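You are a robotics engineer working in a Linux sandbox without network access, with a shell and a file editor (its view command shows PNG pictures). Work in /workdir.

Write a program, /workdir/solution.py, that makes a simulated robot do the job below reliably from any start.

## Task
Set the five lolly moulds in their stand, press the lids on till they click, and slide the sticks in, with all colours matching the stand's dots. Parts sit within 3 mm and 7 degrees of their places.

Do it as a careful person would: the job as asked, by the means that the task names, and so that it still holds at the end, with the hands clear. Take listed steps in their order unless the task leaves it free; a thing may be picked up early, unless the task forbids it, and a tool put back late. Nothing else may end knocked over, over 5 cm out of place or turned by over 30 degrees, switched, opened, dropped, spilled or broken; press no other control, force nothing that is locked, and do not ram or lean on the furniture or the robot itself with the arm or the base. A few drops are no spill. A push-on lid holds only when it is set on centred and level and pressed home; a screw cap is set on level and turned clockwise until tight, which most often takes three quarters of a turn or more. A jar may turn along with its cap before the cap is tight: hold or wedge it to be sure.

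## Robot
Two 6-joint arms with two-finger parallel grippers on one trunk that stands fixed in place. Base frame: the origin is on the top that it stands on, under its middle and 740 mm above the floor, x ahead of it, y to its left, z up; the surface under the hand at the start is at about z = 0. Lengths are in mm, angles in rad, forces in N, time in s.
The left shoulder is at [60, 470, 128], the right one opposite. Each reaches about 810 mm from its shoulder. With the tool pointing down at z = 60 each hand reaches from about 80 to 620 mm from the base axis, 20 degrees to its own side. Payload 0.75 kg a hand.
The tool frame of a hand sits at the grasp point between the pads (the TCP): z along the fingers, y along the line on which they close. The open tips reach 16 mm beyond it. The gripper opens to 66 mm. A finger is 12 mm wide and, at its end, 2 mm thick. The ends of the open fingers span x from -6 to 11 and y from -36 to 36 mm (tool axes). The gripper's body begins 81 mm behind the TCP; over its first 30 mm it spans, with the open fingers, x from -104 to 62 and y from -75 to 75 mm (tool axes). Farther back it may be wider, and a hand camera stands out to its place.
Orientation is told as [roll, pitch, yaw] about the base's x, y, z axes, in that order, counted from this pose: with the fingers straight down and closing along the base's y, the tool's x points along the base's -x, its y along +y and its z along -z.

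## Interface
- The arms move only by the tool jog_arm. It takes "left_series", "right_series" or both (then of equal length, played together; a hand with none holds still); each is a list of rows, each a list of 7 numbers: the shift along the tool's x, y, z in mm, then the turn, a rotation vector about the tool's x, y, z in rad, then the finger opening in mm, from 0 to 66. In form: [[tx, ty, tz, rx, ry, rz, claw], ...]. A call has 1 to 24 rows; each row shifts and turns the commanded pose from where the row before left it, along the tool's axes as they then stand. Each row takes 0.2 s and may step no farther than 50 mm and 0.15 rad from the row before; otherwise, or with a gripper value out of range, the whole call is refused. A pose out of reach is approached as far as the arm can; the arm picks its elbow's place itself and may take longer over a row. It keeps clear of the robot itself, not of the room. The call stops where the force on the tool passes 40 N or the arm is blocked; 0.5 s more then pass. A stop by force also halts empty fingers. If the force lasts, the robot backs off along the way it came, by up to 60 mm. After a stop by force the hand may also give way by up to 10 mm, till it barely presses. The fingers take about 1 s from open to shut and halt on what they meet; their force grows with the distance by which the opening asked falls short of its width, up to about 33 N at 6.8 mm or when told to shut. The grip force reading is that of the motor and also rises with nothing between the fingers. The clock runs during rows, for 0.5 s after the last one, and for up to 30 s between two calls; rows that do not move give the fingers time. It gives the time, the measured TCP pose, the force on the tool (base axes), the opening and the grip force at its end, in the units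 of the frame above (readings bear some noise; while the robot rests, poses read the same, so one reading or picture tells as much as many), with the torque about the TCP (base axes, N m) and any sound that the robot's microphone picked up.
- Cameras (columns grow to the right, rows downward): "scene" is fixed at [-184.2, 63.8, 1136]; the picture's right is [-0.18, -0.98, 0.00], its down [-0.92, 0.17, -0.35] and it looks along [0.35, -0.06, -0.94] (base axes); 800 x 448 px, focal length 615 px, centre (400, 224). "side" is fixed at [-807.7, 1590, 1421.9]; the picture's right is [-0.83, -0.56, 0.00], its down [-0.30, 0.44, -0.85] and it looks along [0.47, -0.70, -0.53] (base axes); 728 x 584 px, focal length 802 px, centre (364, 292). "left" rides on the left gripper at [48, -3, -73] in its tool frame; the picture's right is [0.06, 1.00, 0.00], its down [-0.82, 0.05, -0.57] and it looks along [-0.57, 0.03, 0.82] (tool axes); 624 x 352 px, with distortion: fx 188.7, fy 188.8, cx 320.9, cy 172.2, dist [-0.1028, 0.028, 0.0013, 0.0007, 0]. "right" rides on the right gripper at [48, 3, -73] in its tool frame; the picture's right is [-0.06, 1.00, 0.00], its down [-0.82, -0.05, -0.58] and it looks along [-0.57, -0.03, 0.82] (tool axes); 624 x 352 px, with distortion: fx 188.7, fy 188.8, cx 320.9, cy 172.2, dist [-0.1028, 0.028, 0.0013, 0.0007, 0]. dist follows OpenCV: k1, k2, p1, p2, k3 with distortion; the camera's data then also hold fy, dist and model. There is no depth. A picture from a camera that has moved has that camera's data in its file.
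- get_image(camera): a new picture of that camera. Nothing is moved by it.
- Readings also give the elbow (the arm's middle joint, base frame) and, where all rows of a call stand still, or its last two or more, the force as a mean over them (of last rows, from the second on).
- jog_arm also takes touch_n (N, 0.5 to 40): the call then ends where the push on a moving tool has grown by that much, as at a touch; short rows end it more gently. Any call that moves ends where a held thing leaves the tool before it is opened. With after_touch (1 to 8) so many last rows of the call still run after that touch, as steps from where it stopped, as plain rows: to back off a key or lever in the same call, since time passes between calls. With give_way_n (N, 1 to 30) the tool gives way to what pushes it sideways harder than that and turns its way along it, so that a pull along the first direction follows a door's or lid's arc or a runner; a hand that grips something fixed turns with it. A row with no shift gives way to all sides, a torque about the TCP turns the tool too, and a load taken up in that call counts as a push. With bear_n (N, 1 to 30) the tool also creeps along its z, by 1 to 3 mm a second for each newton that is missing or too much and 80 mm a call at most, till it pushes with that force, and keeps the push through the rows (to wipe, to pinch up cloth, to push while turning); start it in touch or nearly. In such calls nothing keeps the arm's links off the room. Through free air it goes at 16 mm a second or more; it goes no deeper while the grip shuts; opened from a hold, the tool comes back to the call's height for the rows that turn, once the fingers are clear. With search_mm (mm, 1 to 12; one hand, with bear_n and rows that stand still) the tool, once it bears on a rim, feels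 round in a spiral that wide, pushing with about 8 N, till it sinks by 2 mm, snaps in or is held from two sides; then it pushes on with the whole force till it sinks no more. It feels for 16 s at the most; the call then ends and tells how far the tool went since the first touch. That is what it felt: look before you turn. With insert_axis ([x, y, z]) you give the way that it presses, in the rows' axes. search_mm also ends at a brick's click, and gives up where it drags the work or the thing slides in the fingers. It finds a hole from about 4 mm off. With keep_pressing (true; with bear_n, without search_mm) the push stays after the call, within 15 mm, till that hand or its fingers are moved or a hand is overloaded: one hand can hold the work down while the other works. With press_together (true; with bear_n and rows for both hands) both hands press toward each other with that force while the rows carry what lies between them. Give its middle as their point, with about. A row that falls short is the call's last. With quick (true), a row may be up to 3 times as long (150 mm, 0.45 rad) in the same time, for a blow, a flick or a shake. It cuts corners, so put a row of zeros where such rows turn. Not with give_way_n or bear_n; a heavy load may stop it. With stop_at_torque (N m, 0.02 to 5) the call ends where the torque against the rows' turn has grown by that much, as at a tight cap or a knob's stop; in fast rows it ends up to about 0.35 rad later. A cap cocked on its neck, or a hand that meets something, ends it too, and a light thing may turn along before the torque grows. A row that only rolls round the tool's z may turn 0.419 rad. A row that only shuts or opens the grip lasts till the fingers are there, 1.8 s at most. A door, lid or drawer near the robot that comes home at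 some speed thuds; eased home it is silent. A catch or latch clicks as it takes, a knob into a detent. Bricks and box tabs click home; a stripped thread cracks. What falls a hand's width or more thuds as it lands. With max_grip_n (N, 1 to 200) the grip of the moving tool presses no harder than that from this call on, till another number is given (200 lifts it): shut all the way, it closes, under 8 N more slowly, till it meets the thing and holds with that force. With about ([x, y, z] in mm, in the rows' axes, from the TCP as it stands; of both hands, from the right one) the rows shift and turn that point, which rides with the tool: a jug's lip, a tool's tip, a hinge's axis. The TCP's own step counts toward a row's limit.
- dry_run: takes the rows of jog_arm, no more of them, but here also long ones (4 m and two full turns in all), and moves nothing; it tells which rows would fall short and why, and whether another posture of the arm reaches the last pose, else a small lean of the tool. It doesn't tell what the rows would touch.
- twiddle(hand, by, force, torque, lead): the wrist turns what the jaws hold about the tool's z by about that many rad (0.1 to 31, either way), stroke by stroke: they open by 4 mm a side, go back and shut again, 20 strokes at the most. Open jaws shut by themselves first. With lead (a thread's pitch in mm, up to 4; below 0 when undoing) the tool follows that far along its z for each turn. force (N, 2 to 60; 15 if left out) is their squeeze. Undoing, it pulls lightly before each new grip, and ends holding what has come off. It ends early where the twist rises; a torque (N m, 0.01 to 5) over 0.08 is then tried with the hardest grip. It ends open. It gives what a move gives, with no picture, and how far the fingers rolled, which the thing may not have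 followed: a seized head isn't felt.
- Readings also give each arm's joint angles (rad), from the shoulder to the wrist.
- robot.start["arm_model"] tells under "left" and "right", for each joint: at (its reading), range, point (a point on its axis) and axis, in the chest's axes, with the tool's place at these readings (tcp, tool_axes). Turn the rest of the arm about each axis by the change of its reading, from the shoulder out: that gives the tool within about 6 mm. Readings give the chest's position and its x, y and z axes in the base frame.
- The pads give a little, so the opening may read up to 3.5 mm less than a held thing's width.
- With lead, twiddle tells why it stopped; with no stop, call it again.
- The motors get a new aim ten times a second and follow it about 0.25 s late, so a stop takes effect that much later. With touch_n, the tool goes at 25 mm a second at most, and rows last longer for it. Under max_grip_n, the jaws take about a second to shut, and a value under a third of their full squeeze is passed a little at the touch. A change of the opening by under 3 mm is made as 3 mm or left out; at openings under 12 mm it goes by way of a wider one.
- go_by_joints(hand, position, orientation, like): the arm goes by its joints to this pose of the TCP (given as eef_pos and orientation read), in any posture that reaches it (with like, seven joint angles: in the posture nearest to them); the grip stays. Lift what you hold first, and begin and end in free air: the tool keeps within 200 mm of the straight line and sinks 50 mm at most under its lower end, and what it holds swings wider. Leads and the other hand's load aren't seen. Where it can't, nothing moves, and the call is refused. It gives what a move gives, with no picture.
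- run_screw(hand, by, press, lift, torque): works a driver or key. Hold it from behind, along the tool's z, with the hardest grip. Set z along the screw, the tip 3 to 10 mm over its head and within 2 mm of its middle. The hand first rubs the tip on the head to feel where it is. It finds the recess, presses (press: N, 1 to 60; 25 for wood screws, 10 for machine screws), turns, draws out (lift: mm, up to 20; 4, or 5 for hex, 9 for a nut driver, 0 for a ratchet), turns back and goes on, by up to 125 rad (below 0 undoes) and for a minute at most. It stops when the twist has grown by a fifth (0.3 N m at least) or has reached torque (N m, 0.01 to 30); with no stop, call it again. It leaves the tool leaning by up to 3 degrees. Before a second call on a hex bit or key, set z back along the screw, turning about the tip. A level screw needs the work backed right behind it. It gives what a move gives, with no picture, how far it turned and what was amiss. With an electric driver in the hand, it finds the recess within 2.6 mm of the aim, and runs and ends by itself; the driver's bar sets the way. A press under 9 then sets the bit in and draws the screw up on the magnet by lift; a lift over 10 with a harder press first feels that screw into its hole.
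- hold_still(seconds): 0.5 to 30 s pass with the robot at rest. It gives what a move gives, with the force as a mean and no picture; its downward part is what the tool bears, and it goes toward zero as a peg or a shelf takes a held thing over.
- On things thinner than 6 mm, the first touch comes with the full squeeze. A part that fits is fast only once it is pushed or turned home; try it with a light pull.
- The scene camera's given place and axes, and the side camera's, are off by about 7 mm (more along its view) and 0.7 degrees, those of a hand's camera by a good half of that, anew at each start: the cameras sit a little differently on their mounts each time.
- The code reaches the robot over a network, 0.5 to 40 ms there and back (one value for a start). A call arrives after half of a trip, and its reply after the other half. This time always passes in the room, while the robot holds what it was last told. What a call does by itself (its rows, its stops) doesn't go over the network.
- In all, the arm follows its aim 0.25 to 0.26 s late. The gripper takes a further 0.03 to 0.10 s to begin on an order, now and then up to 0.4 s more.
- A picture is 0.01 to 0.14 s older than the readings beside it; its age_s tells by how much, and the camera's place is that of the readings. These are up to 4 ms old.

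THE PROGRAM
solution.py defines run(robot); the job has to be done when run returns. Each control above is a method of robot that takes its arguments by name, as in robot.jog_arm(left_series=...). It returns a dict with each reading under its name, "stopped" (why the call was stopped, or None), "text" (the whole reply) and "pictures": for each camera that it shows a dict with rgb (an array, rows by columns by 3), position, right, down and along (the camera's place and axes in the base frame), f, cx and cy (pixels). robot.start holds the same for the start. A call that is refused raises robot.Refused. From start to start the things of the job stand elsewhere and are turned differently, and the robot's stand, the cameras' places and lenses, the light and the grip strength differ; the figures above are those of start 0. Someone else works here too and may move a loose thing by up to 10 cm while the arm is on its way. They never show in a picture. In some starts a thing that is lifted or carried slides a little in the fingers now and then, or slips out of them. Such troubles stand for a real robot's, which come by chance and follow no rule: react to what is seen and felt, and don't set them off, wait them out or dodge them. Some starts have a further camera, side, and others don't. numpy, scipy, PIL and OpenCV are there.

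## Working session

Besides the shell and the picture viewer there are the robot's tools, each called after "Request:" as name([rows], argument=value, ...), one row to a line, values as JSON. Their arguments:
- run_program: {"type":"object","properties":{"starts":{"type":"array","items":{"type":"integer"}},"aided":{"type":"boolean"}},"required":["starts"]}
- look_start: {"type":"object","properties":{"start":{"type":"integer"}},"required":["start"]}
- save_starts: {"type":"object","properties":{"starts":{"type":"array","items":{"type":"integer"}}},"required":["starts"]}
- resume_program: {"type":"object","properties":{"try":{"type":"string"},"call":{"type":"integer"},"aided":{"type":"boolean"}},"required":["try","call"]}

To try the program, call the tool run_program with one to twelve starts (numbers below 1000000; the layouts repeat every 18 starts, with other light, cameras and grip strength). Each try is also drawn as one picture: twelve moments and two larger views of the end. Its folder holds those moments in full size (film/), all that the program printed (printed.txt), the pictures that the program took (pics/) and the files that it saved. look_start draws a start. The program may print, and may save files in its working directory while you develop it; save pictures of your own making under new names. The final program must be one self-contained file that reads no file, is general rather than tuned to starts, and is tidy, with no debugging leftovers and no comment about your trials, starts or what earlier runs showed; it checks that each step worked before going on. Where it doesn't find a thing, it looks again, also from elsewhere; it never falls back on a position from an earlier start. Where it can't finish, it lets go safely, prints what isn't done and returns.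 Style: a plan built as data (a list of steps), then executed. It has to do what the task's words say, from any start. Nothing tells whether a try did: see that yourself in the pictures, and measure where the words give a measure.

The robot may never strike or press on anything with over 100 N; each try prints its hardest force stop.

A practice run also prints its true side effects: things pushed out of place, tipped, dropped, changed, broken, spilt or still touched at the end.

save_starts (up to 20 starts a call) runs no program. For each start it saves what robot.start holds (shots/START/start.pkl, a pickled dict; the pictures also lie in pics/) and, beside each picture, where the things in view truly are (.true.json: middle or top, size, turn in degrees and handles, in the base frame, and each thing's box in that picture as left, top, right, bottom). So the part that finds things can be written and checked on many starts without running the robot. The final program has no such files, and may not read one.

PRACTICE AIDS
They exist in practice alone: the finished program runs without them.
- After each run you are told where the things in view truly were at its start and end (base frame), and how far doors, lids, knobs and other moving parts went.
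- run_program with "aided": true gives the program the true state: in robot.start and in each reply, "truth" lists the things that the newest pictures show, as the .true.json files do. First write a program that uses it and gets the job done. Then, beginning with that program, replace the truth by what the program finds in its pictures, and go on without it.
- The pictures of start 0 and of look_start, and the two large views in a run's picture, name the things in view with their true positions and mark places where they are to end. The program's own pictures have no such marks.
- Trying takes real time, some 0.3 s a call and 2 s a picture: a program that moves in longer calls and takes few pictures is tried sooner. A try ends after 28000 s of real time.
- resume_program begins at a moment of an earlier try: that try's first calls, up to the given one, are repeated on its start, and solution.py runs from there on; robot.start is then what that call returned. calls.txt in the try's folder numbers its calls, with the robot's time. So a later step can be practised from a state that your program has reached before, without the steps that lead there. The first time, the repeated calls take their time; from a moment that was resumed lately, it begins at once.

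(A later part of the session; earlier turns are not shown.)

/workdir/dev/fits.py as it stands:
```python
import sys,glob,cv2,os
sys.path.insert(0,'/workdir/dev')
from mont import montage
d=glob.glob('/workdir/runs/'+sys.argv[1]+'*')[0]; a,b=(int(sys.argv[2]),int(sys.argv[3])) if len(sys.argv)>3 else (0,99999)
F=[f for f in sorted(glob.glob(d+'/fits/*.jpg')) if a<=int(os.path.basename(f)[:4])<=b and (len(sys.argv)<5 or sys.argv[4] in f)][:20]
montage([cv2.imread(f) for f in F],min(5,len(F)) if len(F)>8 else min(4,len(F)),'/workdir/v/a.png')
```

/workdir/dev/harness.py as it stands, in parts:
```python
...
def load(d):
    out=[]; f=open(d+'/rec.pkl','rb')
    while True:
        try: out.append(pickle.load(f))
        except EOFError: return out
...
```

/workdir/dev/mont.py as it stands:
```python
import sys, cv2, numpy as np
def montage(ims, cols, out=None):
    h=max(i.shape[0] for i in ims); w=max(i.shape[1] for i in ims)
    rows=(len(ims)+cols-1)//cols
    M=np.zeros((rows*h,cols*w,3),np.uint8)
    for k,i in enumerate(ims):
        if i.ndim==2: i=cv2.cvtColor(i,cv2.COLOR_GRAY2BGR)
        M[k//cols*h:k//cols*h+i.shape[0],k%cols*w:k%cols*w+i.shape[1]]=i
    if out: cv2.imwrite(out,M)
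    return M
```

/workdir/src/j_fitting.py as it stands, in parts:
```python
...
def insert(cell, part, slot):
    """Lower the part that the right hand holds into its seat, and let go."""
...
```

Request:
run_program(starts=[2,10,11,12,13,14,15,16])

```text
start 2: the program ran to its end; ended at 602 s after 426 calls; force stops 0; side effects: none; picture: runs/018_start2/film.png
truly, at the start (base frame, mm): lolly mould middle [158.0, 31.0, 12.0], turned 115.0 degrees; lolly stick middle [411.0, -345.0, 58.0], turned -86.0 degrees; lolly mould middle [264.0, 54.0, 12.0], turned 94.0 degrees; lolly stick middle [405.0, -243.0, 58.0], turned -86.0 degrees; lolly mould middle [415.0, 57.0, 12.0], turned 75.0 degrees; lolly stick middle [414.0, -379.0, 58.0], turned -86.0 degrees; lolly mould middle [168.0, 172.0, 12.0], turned 90.0 degrees; lolly stick middle [409.0, -311.0, 58.0], turned -86.0 degrees; lolly mould middle [338.0, 186.0, 12.0], turned 81.0 degrees; lolly stick middle [407.0, -277.0, 58.0], turned -86.0 degrees; mould lid middle [338.0, -482.0, 9.0], turned 143.0 degrees; mould lid middle [179.0, -264.0, 9.0], turned 52.0 degrees; mould lid middle [116.0, -177.0, 9.0], turned 143.0 degrees; mould lid middle [179.0, -71.0, 9.0], turned -141.0 degrees; mould lid middle [244.0, -383.0, 9.0], turned -151.0 degrees; lolly stand middle [305.0, -165.0, 42.0], turned -90.0 degrees
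truly, at the end (base frame, mm): lolly mould middle [306.0, -116.0, 57.0], turned 90.0 degrees; lolly stick middle [306.0, -65.0, 98.0], turned -90.0 degrees; lolly mould middle [306.0, -65.0, 57.0], turned 90.0 degrees; lolly stick middle [306.0, -116.0, 98.0], turned -89.0 degrees; lolly mould middle [306.0, -216.0, 57.0], turned 90.0 degrees; lolly stick middle [306.0, -165.0, 98.0], turned -90.0 degrees; lolly mould middle [306.0, -165.0, 57.0], turned 90.0 degrees; lolly stick middle [306.0, -216.0, 98.0], turned -89.0 degrees; lolly mould middle [306.0, -265.0, 57.0], turned 90.0 degrees; lolly stick middle [306.0, -265.0, 98.0], turned -91.0 degrees; mould lid middle [306.0, -65.0, 103.0], turned -90.0 degrees; mould lid middle [306.0, -116.0, 103.0], turned 90.0 degrees; mould lid middle [306.0, -165.0, 103.0], turned -90.0 degrees; mould lid middle [306.0, -216.0, 103.0], turned -89.0 degrees; mould lid middle [306.0, -265.0, 103.0], turned -90.0 degrees; short divider middle [349.0, 375.0, 35.0], turned -90.0 degrees
ALL DONE

start 10: the program did not end by itself; ended at 36143 s after 31835 calls; force stops 0; side effects: lolly mould2 is still touched; picture: runs/018_start10/film.png
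truly, at the start (base frame, mm): lolly mould middle [151.0, -50.0, 12.0], turned 113.0 degrees; lolly stick middle [406.0, -528.0, 58.0], turned -98.0 degrees; lolly mould middle [284.0, -62.0, 12.0], turned 99.0 degrees; lolly stick middle [420.0, -427.0, 58.0], turned -98.0 degrees; lolly mould middle [411.0, -173.0, 12.0], turned 69.0 degrees; lolly stick middle [401.0, -562.0, 58.0], turned -98.0 degrees; lolly mould middle [194.0, 87.0, 12.0], turned 117.0 degrees; lolly stick middle [411.0, -494.0, 58.0], turned -98.0 degrees; lolly mould middle [385.0, -22.0, 12.0], turned 109.0 degrees; lolly stick middle [415.0, -461.0, 58.0], turned -98.0 degrees; mould lid middle [311.0, -566.0, 9.0], turned -1.0 degrees; mould lid middle [189.0, -369.0, 9.0], turned 70.0 degrees; mould lid middle [402.0, -364.0, 9.0], turned -120.0 degrees; mould lid middle [246.0, -536.0, 9.0], turned 126.0 degrees; mould lid middle [113.0, -605.0, 9.0], turned -56.0 degrees; ice block middle [420.0, 510.0, 44.0], turned -90.0 degrees
truly, at the end (base frame, mm): lolly mould middle [305.0, -265.0, 57.0], turned 90.0 degrees; lolly stick middle [406.0, -528.0, 58.0], turned -98.0 degrees; lolly mould middle [306.0, -314.0, 57.0], turned 90.0 degrees; lolly stick middle [420.0, -427.0, 58.0], turned -98.0 degrees; lolly mould middle [201.0, 0.0, 87.0], turned 72.0 degrees; lolly stick middle [401.0, -562.0, 58.0], turned -98.0 degrees; lolly mould middle [305.0, -164.0, 57.0], turned 90.0 degrees; lolly stick middle [411.0, -494.0, 58.0], turned -98.0 degrees; lolly mould middle [305.0, -214.0, 57.0], turned 90.0 degrees; lolly stick middle [415.0, -461.0, 58.0], turned -98.0 degrees; mould lid middle [311.0, -566.0, 9.0], turned -1.0 degrees; mould lid middle [189.0, -369.0, 9.0],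 turned 70.0 degrees; mould lid middle [402.0, -364.0, 9.0], turned -120.0 degrees; mould lid middle [246.0, -536.0, 9.0], turned 126.0 degrees; mould lid middle [113.0, -605.0, 9.0], turned -56.0 degrees; bottle cap middle [200.0, 214.0, 8.0], turned -90.0 degrees

start 11: the program ran to its end; ended at 317 s after 202 calls; force stops 0; side effects: none; picture: runs/018_start11/film.png
truly, at the start (base frame, mm): lolly mould middle [217.0, 33.0, 12.0], turned 77.0 degrees; lolly stick middle [327.0, -437.0, 58.0], turned -82.0 degrees; lolly mould middle [299.0, 56.0, 12.0], turned 83.0 degrees; lolly stick middle [313.0, -336.0, 58.0], turned -82.0 degrees; lolly mould middle [409.0, -42.0, 12.0], turned 79.0 degrees; lolly stick middle [331.0, -471.0, 58.0], turned -82.0 degrees; lolly mould middle [235.0, 190.0, 12.0], turned 79.0 degrees; lolly stick middle [322.0, -403.0, 58.0], turned -82.0 degrees; lolly mould middle [410.0, 172.0, 12.0], turned 89.0 degrees; lolly stick middle [318.0, -369.0, 58.0], turned -82.0 degrees; mould lid middle [408.0, -415.0, 9.0], turned 174.0 degrees; mould lid middle [410.0, -271.0, 9.0], turned 65.0 degrees; mould lid middle [186.0, -104.0, 9.0], turned -120.0 degrees; mould lid middle [183.0, -240.0, 9.0], turned 172.0 degrees; mould lid middle [157.0, -343.0, 9.0], turned 124.0 degrees; short divider middle [349.0, 375.0, 35.0], turned -90.0 degrees
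truly, at the end (base frame, mm): lolly mould middle [305.0, -65.0, 57.0], turned 90.0 degrees; lolly stick middle [327.0, -437.0, 58.0], turned -82.0 degrees; lolly mould middle [305.0, -166.0, 57.0], turned 90.0 degrees; lolly stick middle [313.0, -336.0, 58.0], turned -82.0 degrees; lolly mould middle [409.0, -42.0, 12.0], turned 79.0 degrees; lolly stick middle [331.0, -471.0, 58.0], turned -82.0 degrees; lolly mould middle [305.0, -115.0, 57.0], turned 90.0 degrees; lolly stick middle [322.0, -403.0, 58.0], turned -82.0 degrees; lolly mould middle [304.0, -216.0, 57.0], turned 90.0 degrees; lolly stick middle [318.0, -369.0, 58.0], turned -82.0 degrees; mould lid middle [408.0, -415.0, 9.0], turned 174.0 degrees; mould lid middle [410.0, -271.0, 9.0], turned 65.0 degrees; mould lid middle [186.0, -104.0, 9.0], turned -120.0 degrees; mould lid middle [183.0, -240.0, 9.0], turned 172.0 degrees; mould lid middle [157.0, -343.0, 9.0], turned 124.0 degrees; lolly stand middle [305.0, -165.0, 42.0], turned -90.0 degrees
set_mould 4: there is no way to grip the mould
set_mould 4: there is no way to grip the mould
set_mould 4: there is no way to grip the mould
set_mould 4: there is no way to grip the mould
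set_mould 4: there is no way to grip the mould
NOT DONE set_mould 4

start 12: the program crashed; ended at 516 s after 343 calls; force stops 1, the hardest at 57 N; side effects: none; picture: runs/018_start12/film.png
truly, at the start (base frame, mm): lolly mould middle [210.0, 59.0, 12.0], turned 75.0 degrees; lolly stick middle [459.0, -473.0, 58.0], turned -76.0 degrees; lolly mould middle [318.0, 50.0, 12.0], turned 79.0 degrees; lolly stick middle [434.0, -374.0, 58.0], turned -76.0 degrees; lolly mould middle [424.0, 52.0, 12.0], turned 81.0 degrees; lolly stick middle [467.0, -506.0, 58.0], turned -76.0 degrees; lolly mould middle [177.0, 168.0, 12.0], turned 94.0 degrees; lolly stick middle [450.0, -440.0, 58.0], turned -76.0 degrees; lolly mould middle [302.0, 169.0, 12.0], turned 120.0 degrees; lolly stick middle [442.0, -407.0, 58.0], turned -76.0 degrees; mould lid middle [355.0, -373.0, 9.0], turned 118.0 degrees; mould lid middle [266.0, -446.0, 9.0], turned 178.0 degrees; mould lid middle [215.0, -142.0, 9.0], turned 21.0 degrees; mould lid middle [236.0, -239.0, 9.0], turned 22.0 degrees; mould lid middle [145.0, -351.0, 9.0], turned -175.0 degrees; short divider middle [399.0, 375.0, 35.0], turned -90.0 degrees
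truly, at the end (base frame, mm): lolly mould middle [356.0, -64.0, 57.0], turned 90.0 degrees; lolly stick middle [459.0, -473.0, 58.0], turned -76.0 degrees; lolly mould middle [356.0, -164.0, 57.0], turned 90.0 degrees; lolly stick middle [434.0, -374.0, 58.0], turned -76.0 degrees; lolly mould middle [355.0, -265.0, 57.0], turned 90.0 degrees; lolly stick middle [467.0, -506.0, 58.0], turned -76.0 degrees; lolly mould middle [354.0, -215.0, 57.0], turned 90.0 degrees; lolly stick middle [450.0, -440.0, 58.0], turned -76.0 degrees; lolly mould middle [354.0, -115.0, 57.0], turned 90.0 degrees; lolly stick middle [442.0, -407.0, 58.0], turned -76.0 degrees; mould lid middle [356.0, -64.0, 103.0], turned -90.0 degrees; mould lid middle [354.0, -115.0, 103.0], turned -89.0 degrees; mould lid middle [356.0, -164.0, 103.0], turned 90.0 degrees; mould lid middle [354.0, -215.0, 103.0], turned 91.0 degrees; mould lid middle [145.0, -351.0, 9.0], turned -175.0 degrees; lolly stand middle [355.0, -165.0, 42.0], turned -90.0 degrees
set_mould 4: the mould is not where it was
set_lid 4: the blue lid was not between the fingers
Traceback (most recent call last):
  File "solution.py", line 1558, in run
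    if not carry_out(cell,step): print('NOT DONE',step.action.__name__,step.slot); return
           ~~~~~~~~~^^^^^^^^^^^
  File "solution.py", line 1478, in carry_out
    step.action(cell) if step.slot is None else step.action(cell, step.slot)
                                                ~~~~~~~~~~~^^^^^^^^^^^^^^^^^
  File "solution.py", line 1418, in set_lid
    fetch(cell, lid)
    ~~~~~^^^^^^^^^^^
  File "solution.py", line 1308, in fetch
    search(cell, part)
    ~~~~~~^^^^^^^^^^^^
  File "solution.py", line 1192, in search
    views += cell.views_over(arm, mine)
             ~~~~~~~~~~~~~~~^^^^^^^^^^^
  File "solution.py", line 1060, in views_over
    views = [self.view_of(arm, (x, y, 10), distance, turn=-bearing(arm, (x, y, 0))) for x, y in places]
             ~~~~~~~~~~~~^^^^^^^^^^^^^^^^^^^^^^^^^^^^^^^^^^^^^^^^^^^^^^^^^^^^^^^^^^
  File "solution.py", line 1055, in view_of
    self.travel(arm, T)
    ~~~~~~~~~~~^^^^^^^^
  File "solution.py", line 1045, in travel
    arm.follow(route(arm, goal, self.around(arm, *but)), rest=1)
    ~~~~~~~~~~^^^^^^^^^^^^^^^^^^^^^^^^^^^^^^^^^^^^^^^^^^^^^^^^^^
  File "solution.py", line 245, in follow
    self.reset_aim()
    ~~~~~~~~~~~~~~^^
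  File "solution.py", line 211, in reset_aim
    self.note(self.robot.go_by_joints(
              ~~~~~~~~~~~~~~~~~~~~~~~^
  File "/workdir/dev/harness.py", line 14, in call
    try: r=getattr(s.r,m)(**kw)
           ~~~~~~~~~~~~~~^^^^^^
Refused: it found no way there; nothing moved

start 13: the program ran to its end; ended at 554 s after 382 calls; force stops 0; side effects: lolly stick0 is still touched; picture: runs/018_start13/film.png
truly, at the start (base frame, mm): lolly mould middle [210.0, -27.0, 12.0], turned 119.0 degrees; lolly stick middle [479.0, -382.0, 58.0], turned -85.0 degrees; lolly mould middle [316.0, 53.0, 12.0], turned 88.0 degrees; lolly stick middle [471.0, -280.0, 58.0], turned -85.0 degrees; lolly mould middle [411.0, 51.0, 12.0], turned 102.0 degrees; lolly stick middle [481.0, -415.0, 58.0], turned -85.0 degrees; lolly mould middle [256.0, 190.0, 12.0], turned 115.0 degrees; lolly stick middle [476.0, -348.0, 58.0], turned -85.0 degrees; lolly mould middle [361.0, 163.0, 12.0], turned 91.0 degrees; lolly stick middle [473.0, -314.0, 58.0], turned -85.0 degrees; mould lid middle [244.0, -181.0, 9.0], turned 79.0 degrees; mould lid middle [325.0, -368.0, 9.0], turned -158.0 degrees; mould lid middle [261.0, -501.0, 9.0], turned -26.0 degrees; mould lid middle [461.0, -217.0, 9.0], turned 169.0 degrees; mould lid middle [596.0, -456.0, 9.0], turned 92.0 degrees; short divider middle [399.0, 375.0, 35.0], turned -90.0 degrees
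truly, at the end (base frame, mm): lolly mould middle [355.0, -115.0, 57.0], turned 90.0 degrees; lolly stick middle [479.0, -382.0, 195.0], turned -86.0 degrees; lolly mould middle [355.0, -65.0, 57.0], turned 90.0 degrees; lolly stick middle [470.0, -279.0, 58.0], turned -86.0 degrees; lolly mould middle [356.0, -215.0, 57.0], turned 90.0 degrees; lolly stick middle [479.0, -415.0, 58.0], turned -86.0 degrees; lolly mould middle [354.0, -165.0, 57.0], turned 90.0 degrees; lolly stick middle [475.0, -347.0, 58.0], turned -86.0 degrees; lolly mould middle [355.0, -265.0, 57.0], turned 90.0 degrees; lolly stick middle [472.0, -313.0, 58.0], turned -86.0 degrees; mould lid middle [355.0, -65.0, 103.0], turned 90.0 degrees; mould lid middle [355.0, -115.0, 103.0], turned 90.0 degrees; mould lid middle [354.0, -165.0, 103.0], turned 90.0 degrees; mould lid middle [356.0, -215.0, 103.0], turned 90.0 degrees; mould lid middle [355.0, -265.0, 103.0], turned -90.0 degrees; stick holder middle [475.0, -347.0, 32.0], turned -86.0 degrees
set_lid 2: the yellow lid caught on the rim
slide_stick 0: the right arm cannot reach there
slide_stick 0: the right arm cannot reach there
slide_stick 0: the right arm cannot reach there
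slide_stick 0: the right arm cannot reach there
slide_stick 0: the right arm cannot reach there
NOT DONE slide_stick 0

start 14: the program ran to its end; ended at 143 s after 93 calls; force stops 0; side effects: lolly mould0 is still touched; picture: runs/018_start14/film.png
truly, at the start (base frame, mm): lolly mould middle [243.0, 44.0, 12.0], turned 87.0 degrees; lolly stick middle [489.0, -431.0, 58.0], turned -88.0 degrees; lolly mould middle [342.0, 47.0, 12.0], turned 92.0 degrees; lolly stick middle [486.0, -329.0, 58.0], turned -88.0 degrees; lolly mould middle [423.0, 48.0, 12.0], turned 78.0 degrees; lolly stick middle [490.0, -465.0, 58.0], turned -88.0 degrees; lolly mould middle [291.0, 158.0, 12.0], turned 113.0 degrees; lolly stick middle [488.0, -397.0, 58.0], turned -88.0 degrees; lolly mould middle [407.0, 171.0, 12.0], turned 116.0 degrees; lolly stick middle [487.0, -363.0, 58.0], turned -88.0 degrees; mould lid middle [143.0, -200.0, 9.0], turned 163.0 degrees; mould lid middle [236.0, -377.0, 9.0], turned 121.0 degrees; mould lid middle [324.0, -531.0, 9.0], turned 133.0 degrees; mould lid middle [171.0, -58.0, 9.0], turned 38.0 degrees; mould lid middle [465.0, -192.0, 9.0], turned -135.0 degrees; short divider middle [399.0, 375.0, 35.0], turned -90.0 degrees
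truly, at the end (base frame, mm): lolly mould middle [287.0, 65.0, 134.0], turned -151.0 degrees; lolly stick middle [489.0, -431.0, 58.0], turned -88.0 degrees; lolly mould middle [342.0, 47.0, 12.0], turned 92.0 degrees; lolly stick middle [486.0, -329.0, 58.0], turned -88.0 degrees; lolly mould middle [423.0, 48.0, 12.0], turned 78.0 degrees; lolly stick middle [490.0, -465.0, 58.0], turned -88.0 degrees; lolly mould middle [291.0, 158.0, 12.0], turned 113.0 degrees; lolly stick middle [488.0, -397.0, 58.0], turned -88.0 degrees; lolly mould middle [407.0, 171.0, 12.0], turned 116.0 degrees; lolly stick middle [487.0, -363.0, 58.0], turned -88.0 degrees; mould lid middle [143.0, -200.0, 9.0], turned 163.0 degrees; mould lid middle [236.0, -377.0, 9.0], turned 121.0 degrees; mould lid middle [324.0, -531.0, 9.0], turned 133.0 degrees; mould lid middle [171.0, -58.0, 9.0], turned 38.0 degrees; mould lid middle [465.0, -192.0, 9.0], turned -135.0 degrees; lolly stand middle [355.0, -165.0, 42.0], turned -90.0 degrees
set_mould 0: the right arm cannot reach there
set_mould 0: the right arm cannot reach there
set_mould 0: the right arm cannot reach there
set_mould 0: the right arm cannot reach there
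set_mould 0: the right arm cannot reach there
NOT DONE set_mould 0

start 15: the program ran to its end; ended at 1151 s after 940 calls; force stops 0; side effects: none; picture: runs/018_start15/film.png
truly, at the start (base frame, mm): lolly mould middle [207.0, -154.0, 12.0], turned 84.0 degrees; lolly stick middle [427.0, -549.0, 58.0], turned -71.0 degrees; lolly mould middle [306.0, -47.0, 12.0], turned 91.0 degrees; lolly stick middle [394.0, -452.0, 58.0], turned -71.0 degrees; lolly mould middle [432.0, -124.0, 12.0], turned 85.0 degrees; lolly stick middle [439.0, -581.0, 58.0], turned -71.0 degrees; lolly mould middle [229.0, 73.0, 12.0], turned 112.0 degrees; lolly stick middle [416.0, -517.0, 58.0], turned -71.0 degrees; lolly mould middle [382.0, 42.0, 12.0], turned 111.0 degrees; lolly stick middle [405.0, -485.0, 58.0], turned -71.0 degrees; mould lid middle [195.0, -296.0, 9.0], turned -119.0 degrees; mould lid middle [399.0, -323.0, 9.0], turned -155.0 degrees; mould lid middle [18.0, -339.0, 9.0], turned -165.0 degrees; mould lid middle [273.0, -552.0, 9.0], turned 178.0 degrees; mould lid middle [1.0, -589.0, 9.0], turned -96.0 degrees; ice block middle [420.0, 510.0, 44.0], turned -90.0 degrees
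truly, at the end (base frame, mm): lolly mould middle [196.0, 173.0, 12.0], turned 93.0 degrees; lolly stick middle [427.0, -549.0, 58.0], turned -71.0 degrees; lolly mould middle [305.0, -264.0, 57.0], turned 90.0 degrees; lolly stick middle [394.0, -452.0, 58.0], turned -71.0 degrees; lolly mould middle [432.0, -124.0, 12.0], turned 85.0 degrees; lolly stick middle [439.0, -581.0, 58.0], turned -71.0 degrees; lolly mould middle [304.0, -165.0, 57.0], turned 90.0 degrees; lolly stick middle [416.0, -517.0, 58.0], turned -71.0 degrees; lolly mould middle [304.0, -215.0, 57.0], turned 90.0 degrees; lolly stick middle [405.0, -485.0, 58.0], turned -71.0 degrees; mould lid middle [195.0, -296.0, 9.0], turned -119.0 degrees; mould lid middle [399.0, -323.0, 9.0], turned -155.0 degrees; mould lid middle [18.0, -339.0, 9.0], turned -165.0 degrees; mould lid middle [273.0, -552.0, 9.0], turned 178.0 degrees; mould lid middle [1.0, -589.0, 9.0], turned -96.0 degrees; short divider middle [349.0, 275.0, 35.0], turned -90.0 degrees
set_mould 3: the right arm was stopped: stopped in row 8 (right hand): the held thing left the tool; the commanded pose is now the measured one
set_mould 3: there is no way to grip the mould
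set_mould 3: there is no way to grip the mould
set_mould 3: there is no way to grip the mould
set_mould 3: there is no way to grip the mould
NOT DONE set_mould 3

start 16: the program ran to its end; ended at 645 s after 449 calls; force stops 0; side effects: lolly stick4 is still touched; picture: runs/018_start16/film.png
truly, at the start (base frame, mm): lolly mould middle [155.0, -70.0, 12.0], turned 121.0 degrees; lolly stick middle [410.0, -519.0, 58.0], turned -74.0 degrees; lolly mould middle [251.0, -78.0, 12.0], turned 79.0 degrees; lolly stick middle [381.0, -421.0, 58.0], turned -74.0 degrees; lolly mould middle [436.0, -15.0, 12.0], turned 82.0 degrees; lolly stick middle [419.0, -552.0, 58.0], turned -74.0 degrees; lolly mould middle [291.0, 143.0, 12.0], turned 87.0 degrees; lolly stick middle [400.0, -487.0, 58.0], turned -74.0 degrees; lolly mould middle [390.0, 109.0, 12.0], turned 84.0 degrees; lolly stick middle [391.0, -454.0, 58.0], turned -74.0 degrees; mould lid middle [172.0, -324.0, 9.0], turned -144.0 degrees; mould lid middle [284.0, -429.0, 9.0], turned -17.0 degrees; mould lid middle [448.0, -189.0, 9.0], turned 1.0 degrees; mould lid middle [239.0, -260.0, 9.0], turned 2.0 degrees; mould lid middle [238.0, -338.0, 9.0], turned -6.0 degrees; stick holder middle [400.0, -487.0, 32.0], turned -74.0 degrees
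truly, at the end (base frame, mm): lolly mould middle [355.0, -265.0, 57.0], turned 90.0 degrees; lolly stick middle [356.0, -115.0, 98.0], turned -90.0 degrees; lolly mould middle [356.0, -165.0, 57.0], turned 90.0 degrees; lolly stick middle [356.0, -165.0, 98.0], turned -89.0 degrees; lolly mould middle [355.0, -314.0, 57.0], turned 90.0 degrees; lolly stick middle [355.0, -216.0, 98.0], turned -89.0 degrees; lolly mould middle [356.0, -115.0, 57.0], turned 90.0 degrees; lolly stick middle [355.0, -264.0, 98.0], turned -89.0 degrees; lolly mould middle [355.0, -215.0, 57.0], turned 91.0 degrees; lolly stick middle [410.0, -332.0, 203.0], turned -91.0 degrees; mould lid middle [356.0, -115.0, 103.0], turned -90.0 degrees; mould lid middle [356.0, -165.0, 103.0], turned 91.0 degrees; mould lid middle [355.0, -215.0, 103.0], turned -90.0 degrees; mould lid middle [355.0, -265.0, 103.0], turned 91.0 degrees; mould lid middle [355.0, -314.0, 103.0], turned -90.0 degrees; lolly stand middle [355.0, -215.0, 42.0], turned -90.0 degrees
slide_stick 4: the blue stick did not go all the way in
slide_stick 4: the blue lid is not seen in its seat
slide_stick 4: the blue lid is not seen in its seat
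slide_stick 4: the stand is not where it was
slide_stick 4: the stand is not where it was
NOT DONE slide_stick 4
```

```bash
cd /workdir; df -h . | tail -1; du -sh runs/018*; echo; grep -n "set_mould 4" runs/018_start10/log.txt | head -1; awk '/set_mould 4/{f=1} f{print; n++} n>24{exit}' runs/018_start10/log.txt | cut -c1-160
```

```text
/dev/vda        252G  7.0G   75G   9% /
4.2G	runs/018_start10
41M	runs/018_start11
54M	runs/018_start12
50M	runs/018_start13
27M	runs/018_start14
142M	runs/018_start15
72M	runs/018_start16
63M	runs/018_start2

65:198 == ckpt set_mould 4 t=293
198 == ckpt set_mould 4 t=293
200 fit locate None m 0.94 n 189 [1.2 -0.8 1.1 | -0.1 0.0 0.3] at [ 426.4 -137.9   14.5]
202 fit locate None m 0.93 n 385 [-0.1 -0.1 0.1 | 0.1 0.0 0.1] at [ 426.2 -138.    14.7]
204 settle right 1 [0.1 0.7 1.5 | -0.3 -0.4 0.2]
205 grip right 0 {'max_grip_n': 18.0} -> 37.6 16.1 None
207 fit check_hold None m 0.97 n 164 [1.5 -0.6 -0.2 | 0.3 0.4 0.2] at [ 433.6 -121.6   91.5]
210 grip right 49.6 {} -> 49.6 0.0 None
214 fit locate None m 0.99 n 174 [0.1 0.4 0.1 | 0.2 0.1 -0.2] at [241.3  42.3  17. ]
216 fit locate None m 0.97 n 330 [-0.1 0.2 -0.2 | -0.1 0.1 0.1] at [241.1  42.6  16.7]
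218 settle right 1 [-0.3 0.4 1.0 | -0.3 -0.4 -0.2]
219 grip right 0 {'max_grip_n': 18.0} -> 38.0 15.8 None
221 fit check_hold None m 0.92 n 131 [-0.2 -0.6 -0.3 | 0.2 -0.1 0.1] at [243.8  34.2  91.5]
224 grip right 49.8 {} -> 50.0 0.0 None
227 fit locate None m 1.00 n 155 [-0.5 -0.5 -0.4 | -0.2 0.1 0.1] at [197.7  43.5  17. ]
229 fit locate None m 0.99 n 311 [0.1 0.2 0.1 | 0.0 0.0 -0.0] at [197.8  43.7  17.1]
230 settle right 0 [1.0 0.4 -0.3 | 0.1 -0.2 0.5]
231 grip right 0 {'max_grip_n': 18.0} -> 37.8 16.8 None
233 fit check_hold None m 0.89 n 132 [0.3 -0.6 -0.1 | -0.2 0.6 -0.3] at [196.4  38.3  92.8]
236 grip right 49.8 {} -> 50.0 0.0 None
239 fit locate None m 1.00 n 172 [-0.4 -0.0 -0.1 | -0.1 0.1 -0.0] at [200.   42.1  17.4]
241 fit locate None m 0.99 n 330 [0.1 0.0 -0.0 | -0.0 0.0 0.0] at [200.1  42.2  17.4]
242 settle right 0 [-0.8 0.3 -1.5 | 0.0 0.1 0.1]
243 grip right 0 {'max_grip_n': 18.0} -> 37.8 16.4 None
245 fit check_hold None m 0.90 n 133 [0.4 -0.7 -0.1 | 0.1 0.5 0.0] at [199.1  42.   91.3]
248 grip right 49.8 {} -> 49.8 0.1 None
```

```bash
cd /workdir && echo 12; awk '/set_mould 4/{f=1} f{print; n++} n>14{exit}' runs/018_start12/log.txt | cut -c1-160;  awk '/set_lid 4/{f=1} f{print}' runs/018_start12/log.txt | cut -c1-260; echo 14; cut -c1-160 runs/018_start14/log.txt | head -12; echo 16;  awk '/slide_stick 4/{f=1} f{print}' runs/018_start16/log.txt | cut -c1-200
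```

```text
12
192 == ckpt set_mould 4 t=294
195 fit locate None m 0.86 n 191 [-1.9 1.4 1.2 | -0.4 0.1 -0.2] at [432.5  94.1  16.4]
197 fit locate None m 0.54 n 495 [1.8 -0.8 -0.0 | 0.9 -0.2 -0.2] at [434.5  93.3  17. ]
197 TROUBLE the mould is not where it was
199 == ckpt recovered
206 fit locate None m 0.85 n 240 [-1.0 -0.1 0.5 | -0.8 0.0 -0.5] at [434.2  92.7  14.8]
208 fit locate None m 0.77 n 438 [-0.3 0.2 0.6 | 0.2 0.0 -0.2] at [434.1  92.8  15.5]
209 settle left 0 [-0.3 0.8 -0.7 | 0.1 -0.4 -0.1]
210 grip left 0 {'max_grip_n': 18.0} -> 37.8 16.8 None
213 fit check_hold None m 0.89 n 131 [0.2 -1.5 0.0 | -0.0 1.2 0.4] at [260.5  48.  168.7]
216 fit hand_over None m 0.76 n 183 [-2.5 -1.6 -0.5 | 0.3 -1.1 -0.0] at [258.5  49.7 167.2]
217 settle right 0 [-1.0 1.0 -1.0 | -0.0 -0.2 -0.2]
218 grip right 0 {'max_grip_n': 18.0} -> 27.2 16.5 None
219 grip left 57.8 {} -> 57.8 0.2 None
224 fit check_hold None m 0.82 n 155 [-0.1 -1.2 0.3 | -0.3 -0.3 -0.6] at [ 404.5 -270.   209. ]
325 == ckpt set_lid 4 t=487
327 fit locate blue m 0.73 n 176 [-0.4 -0.0 2.4 | 0.2 -0.1 1.0] at [ 147.4 -352.2   -0.2]
329 fit locate blue m 0.79 n 356 [0.0 0.0 0.1 | -0.1 -0.1 -0.2] at [ 147.4 -352.2   -0.1]
336 settle right 6 [1.5 3.0 -44.1 | -0.3 0.2 -0.1]
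337 grip right 0 {'max_grip_n': 18.0} -> 0.0 0.0 None
338 grip right 54 {} -> 54.0 0.1 None
338 TROUBLE the blue lid was not between the fingers
341 == ckpt recovered
342 STOP right stopped in row 7 (right hand): the force on the tool passed its limit at 57 N (the readings are from after the stop); the commanded pose is now the measured one
14
64 == ckpt set_mould 0 t=87
67 fit locate None m 1.00 n 176 [-0.1 0.2 0.2 | 0.2 0.1 0.2] at [247.6  87.8  14.8]
69 fit locate None m 0.96 n 332 [0.1 0.3 0.2 | 0.2 -0.0 0.0] at [247.6  88.1  15.1]
71 settle left 1 [-0.5 0.8 0.4 | -0.1 0.2 0.1]
72 grip left 0 {'max_grip_n': 18.0} -> 37.4 17.7 None
75 fit check_hold None m 0.92 n 133 [1.6 0.1 -0.2 | 0.5 0.7 -1.0] at [262.8  50.6 166.4]
78 fit hand_over None m 0.86 n 186 [-1.7 -1.7 -2.0 | 0.3 -0.8 -0.1] at [262.   52.2 163.8]
79 settle right 0 [0.8 0.7 0.3 | -0.2 -0.0 -0.1]
80 grip right 0 {'max_grip_n': 18.0} -> 27.2 17.0 None
81 grip left 57.4 {} -> 57.6 0.1 None
83 TROUBLE the right arm cannot reach there
85 == ckpt recovered
16
411 == ckpt slide_stick 4 t=579
413 fit locate blue m 1.00 n 65 [-3.9 0.6 0.6 | -0.5 -0.1 -1.4] at [ 389.8 -450.   109.6]
415 fit locate blue m 1.00 n 145 [-0.3 -0.1 0.6 | -0.0 -0.2 0.1] at [ 389.5 -450.1  110.2]
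418 settle right 2 [0.1 0.5 0.5 | 0.0 0.0 -0.1]
419 grip right 0 {'max_grip_n': 18.0} -> 10.1 16.2 None
422 fit check_hold blue m 1.00 n 101 [0.8 0.4 0.2 | 0.2 -0.5 -0.2] at [ 400.4 -309.2  242.9]
422 fit locate_stand None m 1.00 n 204 [1.3 1.6 -1.9 | -0.0 -0.0 -0.1] at [ 357.5 -209.2   -2.8]
422 fit locate_seated blue m 0.60 n 154 [-1.0 2.0 -0.7 | -0.1 -0.0 0.5] at [ 356.2 -309.5   91.5]
428 settle right 4 [-0.6 0.4 0.0 | -0.3 -0.6 0.0]
430 TROUBLE the blue stick did not go all the way in
433 == ckpt recovered
435 fit check_hold blue m 1.00 n 100 [0.0 0.4 -0.1 | 0.4 -0.2 -0.3] at [ 401.8 -308.8  243.2]
435 fit locate_stand None m 1.00 n 211 [-0.5 2.3 -4.5 | -0.0 -0.0 0.1] at [ 357.  -207.    -8.2]
435 fit locate_seated blue m 0.39 n 154 [-3.6 0.3 0.1 | 0.0 -0.1 0.8] at [ 353.3 -313.7   87.9]
435 TROUBLE the blue lid is not seen in its seat
437 == ckpt recovered
439 fit check_hold blue m 1.00 n 101 [-0.0 0.4 -0.2 | 0.3 0.1 -0.3] at [ 401.6 -312.7  245.4]
439 fit locate_stand None m 0.51 n 230 [-0.1 1.6 -1.2 | 0.0 -0.0 0.2] at [ 356.9 -205.4  -11.9]
439 fit locate_seated blue m 0.17 n 148 [0.2 0.4 0.0 | 0.0 0.0 -0.3] at [ 356.9 -327.8   87. ]
439 TROUBLE the blue lid is not seen in its seat
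441 == ckpt recovered
443 fit check_hold blue m 0.98 n 100 [0.0 0.3 -0.4 | 0.3 0.0 -0.2] at [ 411.  -330.3  253. ]
443 fit locate_stand None m 0.44 n 303 [2.8 -0.5 1.7 | -0.0 0.0 0.4] at [ 359.5 -205.9  -18.4]
443 TROUBLE the stand is not where it was
445 == ckpt recovered
447 fit check_hold blue m 1.00 n 100 [-0.0 0.3 0.4 | 0.3 -0.0 -0.2] at [ 411.  -327.6  255.3]
447 fit locate_stand None m 0.42 n 294 [3.0 3.6 6.1 | -0.0 0.0 0.8] at [ 359.6 -202.2  -14.1]
447 TROUBLE the stand is not where it was
449 == ckpt recovered
```

```bash
cd /workdir && python3 dev/fits.py 018_start16 400 447; python3 - <<'E'
import sys; sys.path.insert(0,'/workdir/dev')
from harness import load
import numpy as np
L=load('/workdir/runs/018_start12')
for n in range(326,len(L)):
    m,k,r=L[n]
    if isinstance(r,str): print(n,m,r); continue
    if m=='get_image': continue
    rows=k.get('right_series',[])
    print(n,m,len(rows),np.round(np.sum(rows,0)[:3],1) if len(rows) else '',r['right_eef_pos'],r['right_orientation'],r['right_wrist_force'],r['right_joint angles'])
    t=[l for l in r['text'].splitlines() if ':' not in l[:26] or 'short' in l or 'reach' in l]
    if t: print('     ',' | '.join(t)[:330])
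E
```

```text
326 jog_arm 17 [236.4  53.1  75.3] [145.6, -350.9, 92.3] [-0.018, -0.005, 1.665] [2.8, 3.0, 1.7] [0.962, -0.653, 0.0, 2.601, -0.01, 1.178, -0.7]
      right joints allow a turn about the tool's z of: [3.665, -2.269]
328 jog_arm 4 [ 2.5 -0.4 41.4] [144.9, -352.5, 63.5] [-0.002, 0.012, 1.679] [-1.1, 1.1, 3.6] [0.958, -0.578, 0.0, 2.667, -0.01, 1.061, -0.716]
      right hand out of reach, approached as far as the arm can: row 3 (row 3: the arm would meet the robot's body; short by 11.0 mm and 0.0 rad) | right joints allow a turn about the tool's z of: [1.047, 0.0]
330 jog_arm 4 [ 1.2 -1.3 43.8] [144.8, -352.6, 63.4] [-0.002, 0.012, 1.679] [-0.5, 0.8, 3.0] [0.958, -0.578, 0.0, 2.667, -0.01, 1.061, -0.716]
      right hand out of reach, approached as far as the arm can: row 1 (row 1: the arm would meet the robot's body; short by 15.0 mm and 0.0 rad) | right joints allow a turn about the tool's z of: [1.047, 0.0]
331 jog_arm 1 [11.6 10.4 36.3] [144.8, -352.7, 63.3] [-0.002, 0.012, 1.679] [-1.0, 1.4, 2.5] [0.958, -0.578, 0.0, 2.669, -0.01, 1.061, -0.716]
      right hand out of reach, approached as far as the arm can: row 1 (row 1: the arm would meet the robot's body; short by 40.0 mm and 0.0 rad) | right joints allow a turn about the tool's z of: [1.047, 0.0]
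332 jog_arm 1 [16.7 16.  27.7] [144.7, -352.8, 63.2] [0.0, 0.012, 1.679] [0.3, 1.3, 1.7] [0.958, -0.578, 0.0, 2.669, -0.01, 1.059, -0.716]
      right hand out of reach, approached as far as the arm can: row 1 (row 1: the arm would meet the robot's body; short by 36.0 mm and 0.0 rad) | right joints allow a turn about the tool's z of: [1.047, 0.0]
333 jog_arm 1 [19.7 19.7 17.5] [144.6, -352.9, 63.1] [0.0, 0.012, 1.679] [-1.2, 1.8, 2.6] [0.958, -0.578, 0.0, 2.669, -0.01, 1.059, -0.717]
      right hand out of reach, approached as far as the arm can: row 1 (row 1: the arm would meet the robot's body; short by 34.0 mm and 0.0 rad) | right joints allow a turn about the tool's z of: [1.047, 0.0]
334 jog_arm 1 [20.6 21.5  6.7] [144.6, -353.0, 62.7] [0.0, 0.014, 1.679] [-1.0, 1.5, 3.0] [0.958, -0.576, 0.0, 2.669, -0.01, 1.059, -0.717]
      right hand out of reach, approached as far as the arm can: row 1 (row 1: the arm would meet the robot's body; short by 30.0 mm and 0.0 rad) | right joints allow a turn about the tool's z of: [1.047, 0.0]
335 jog_arm 1 [19.2 20.8 -4. ] [144.7, -353.0, 62.3] [0.0, 0.014, 1.679] [-1.3, 1.5, 3.6] [0.958, -0.574, 0.0, 2.669, -0.01, 1.058, -0.717]
      right hand out of reach, approached as far as the arm can: row 1 (row 1: the arm would meet the robot's body; short by 28.0 mm and 0.017 rad) | right joints allow a turn about the tool's z of: [1.047, 0.0]
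336 jog_arm 1 [ 15.9  18.3 -13.8] [144.7, -353.0, 62.3] [0.0, 0.014, 1.679] [-0.9, 0.0, 2.4] [0.956, -0.574, 0.0, 2.67, -0.01, 1.058, -0.717]
      right hand out of reach, approached as far as the arm can: row 1 (row 1: the arm would meet the robot's body; short by 28.0 mm and 0.017 rad) | right joints allow a turn about the tool's z of: [1.047, 0.0]
337 jog_arm 1 [0. 0. 0.] [144.8, -353.2, 61.4] [0.005, 0.016, 1.675] [-1.7, -0.5, 1.4] [0.951, -0.569, 0.0, 2.67, -0.007, 1.056, -0.721]
      right joints allow a turn about the tool's z of: [3.665, -2.269]
338 jog_arm 1 [0. 0. 0.] [144.9, -353.6, 61.8] [0.005, 0.014, 1.679] [3.3, 1.4, -0.7] [0.949, -0.572, 0.0, 2.67, -0.007, 1.058, -0.728]
      right joints allow a turn about the tool's z of: [1.047, 0.0]
339 jog_arm 2 [0. 0. 0.] [144.9, -353.7, 61.7] [0.005, 0.014, 1.679] [2.3, 2.5, -0.1] [0.949, -0.572, 0.0, 2.67, -0.007, 1.058, -0.728]
      right joints allow a turn about the tool's z of: [1.047, 0.0]
340 jog_arm 5 [-35.5 -39.4  23.2] [175.2, -316.9, 36.5] [-0.012, 0.005, 1.68] [-4.3, -3.0, -0.4] [0.939, -0.316, 0.0, 2.597, -0.017, 0.857, -0.731]
      right joints allow a turn about the tool's z of: [3.665, -2.269]
341 jog_arm 0  [175.5, -316.6, 36.5] [-0.012, 0.005, 1.68] [-3.7, -3.4, -0.8] [0.939, -0.314, 0.0, 2.595, -0.017, 0.857, -0.731]
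      left joints allow a turn about the tool's z of: [2.967, -2.967]
342 jog_arm 18 [-144.6   44.4   39.9] [180.9, -308.5, 15.4] [-0.009, 0.009, 1.276] [0.5, 0.2, 5.0] [0.939, -0.204, 0.0, 2.592, -0.017, 0.761, -0.325]
      right joints allow a turn about the tool's z of: [3.316, -2.618] | stopped in row 7 (right hand): the force on the tool passed its limit at 57 N (the readings are from after the stop); the commanded pose is now the measured one
343 go_by_joints it found no way there; nothing moved
```

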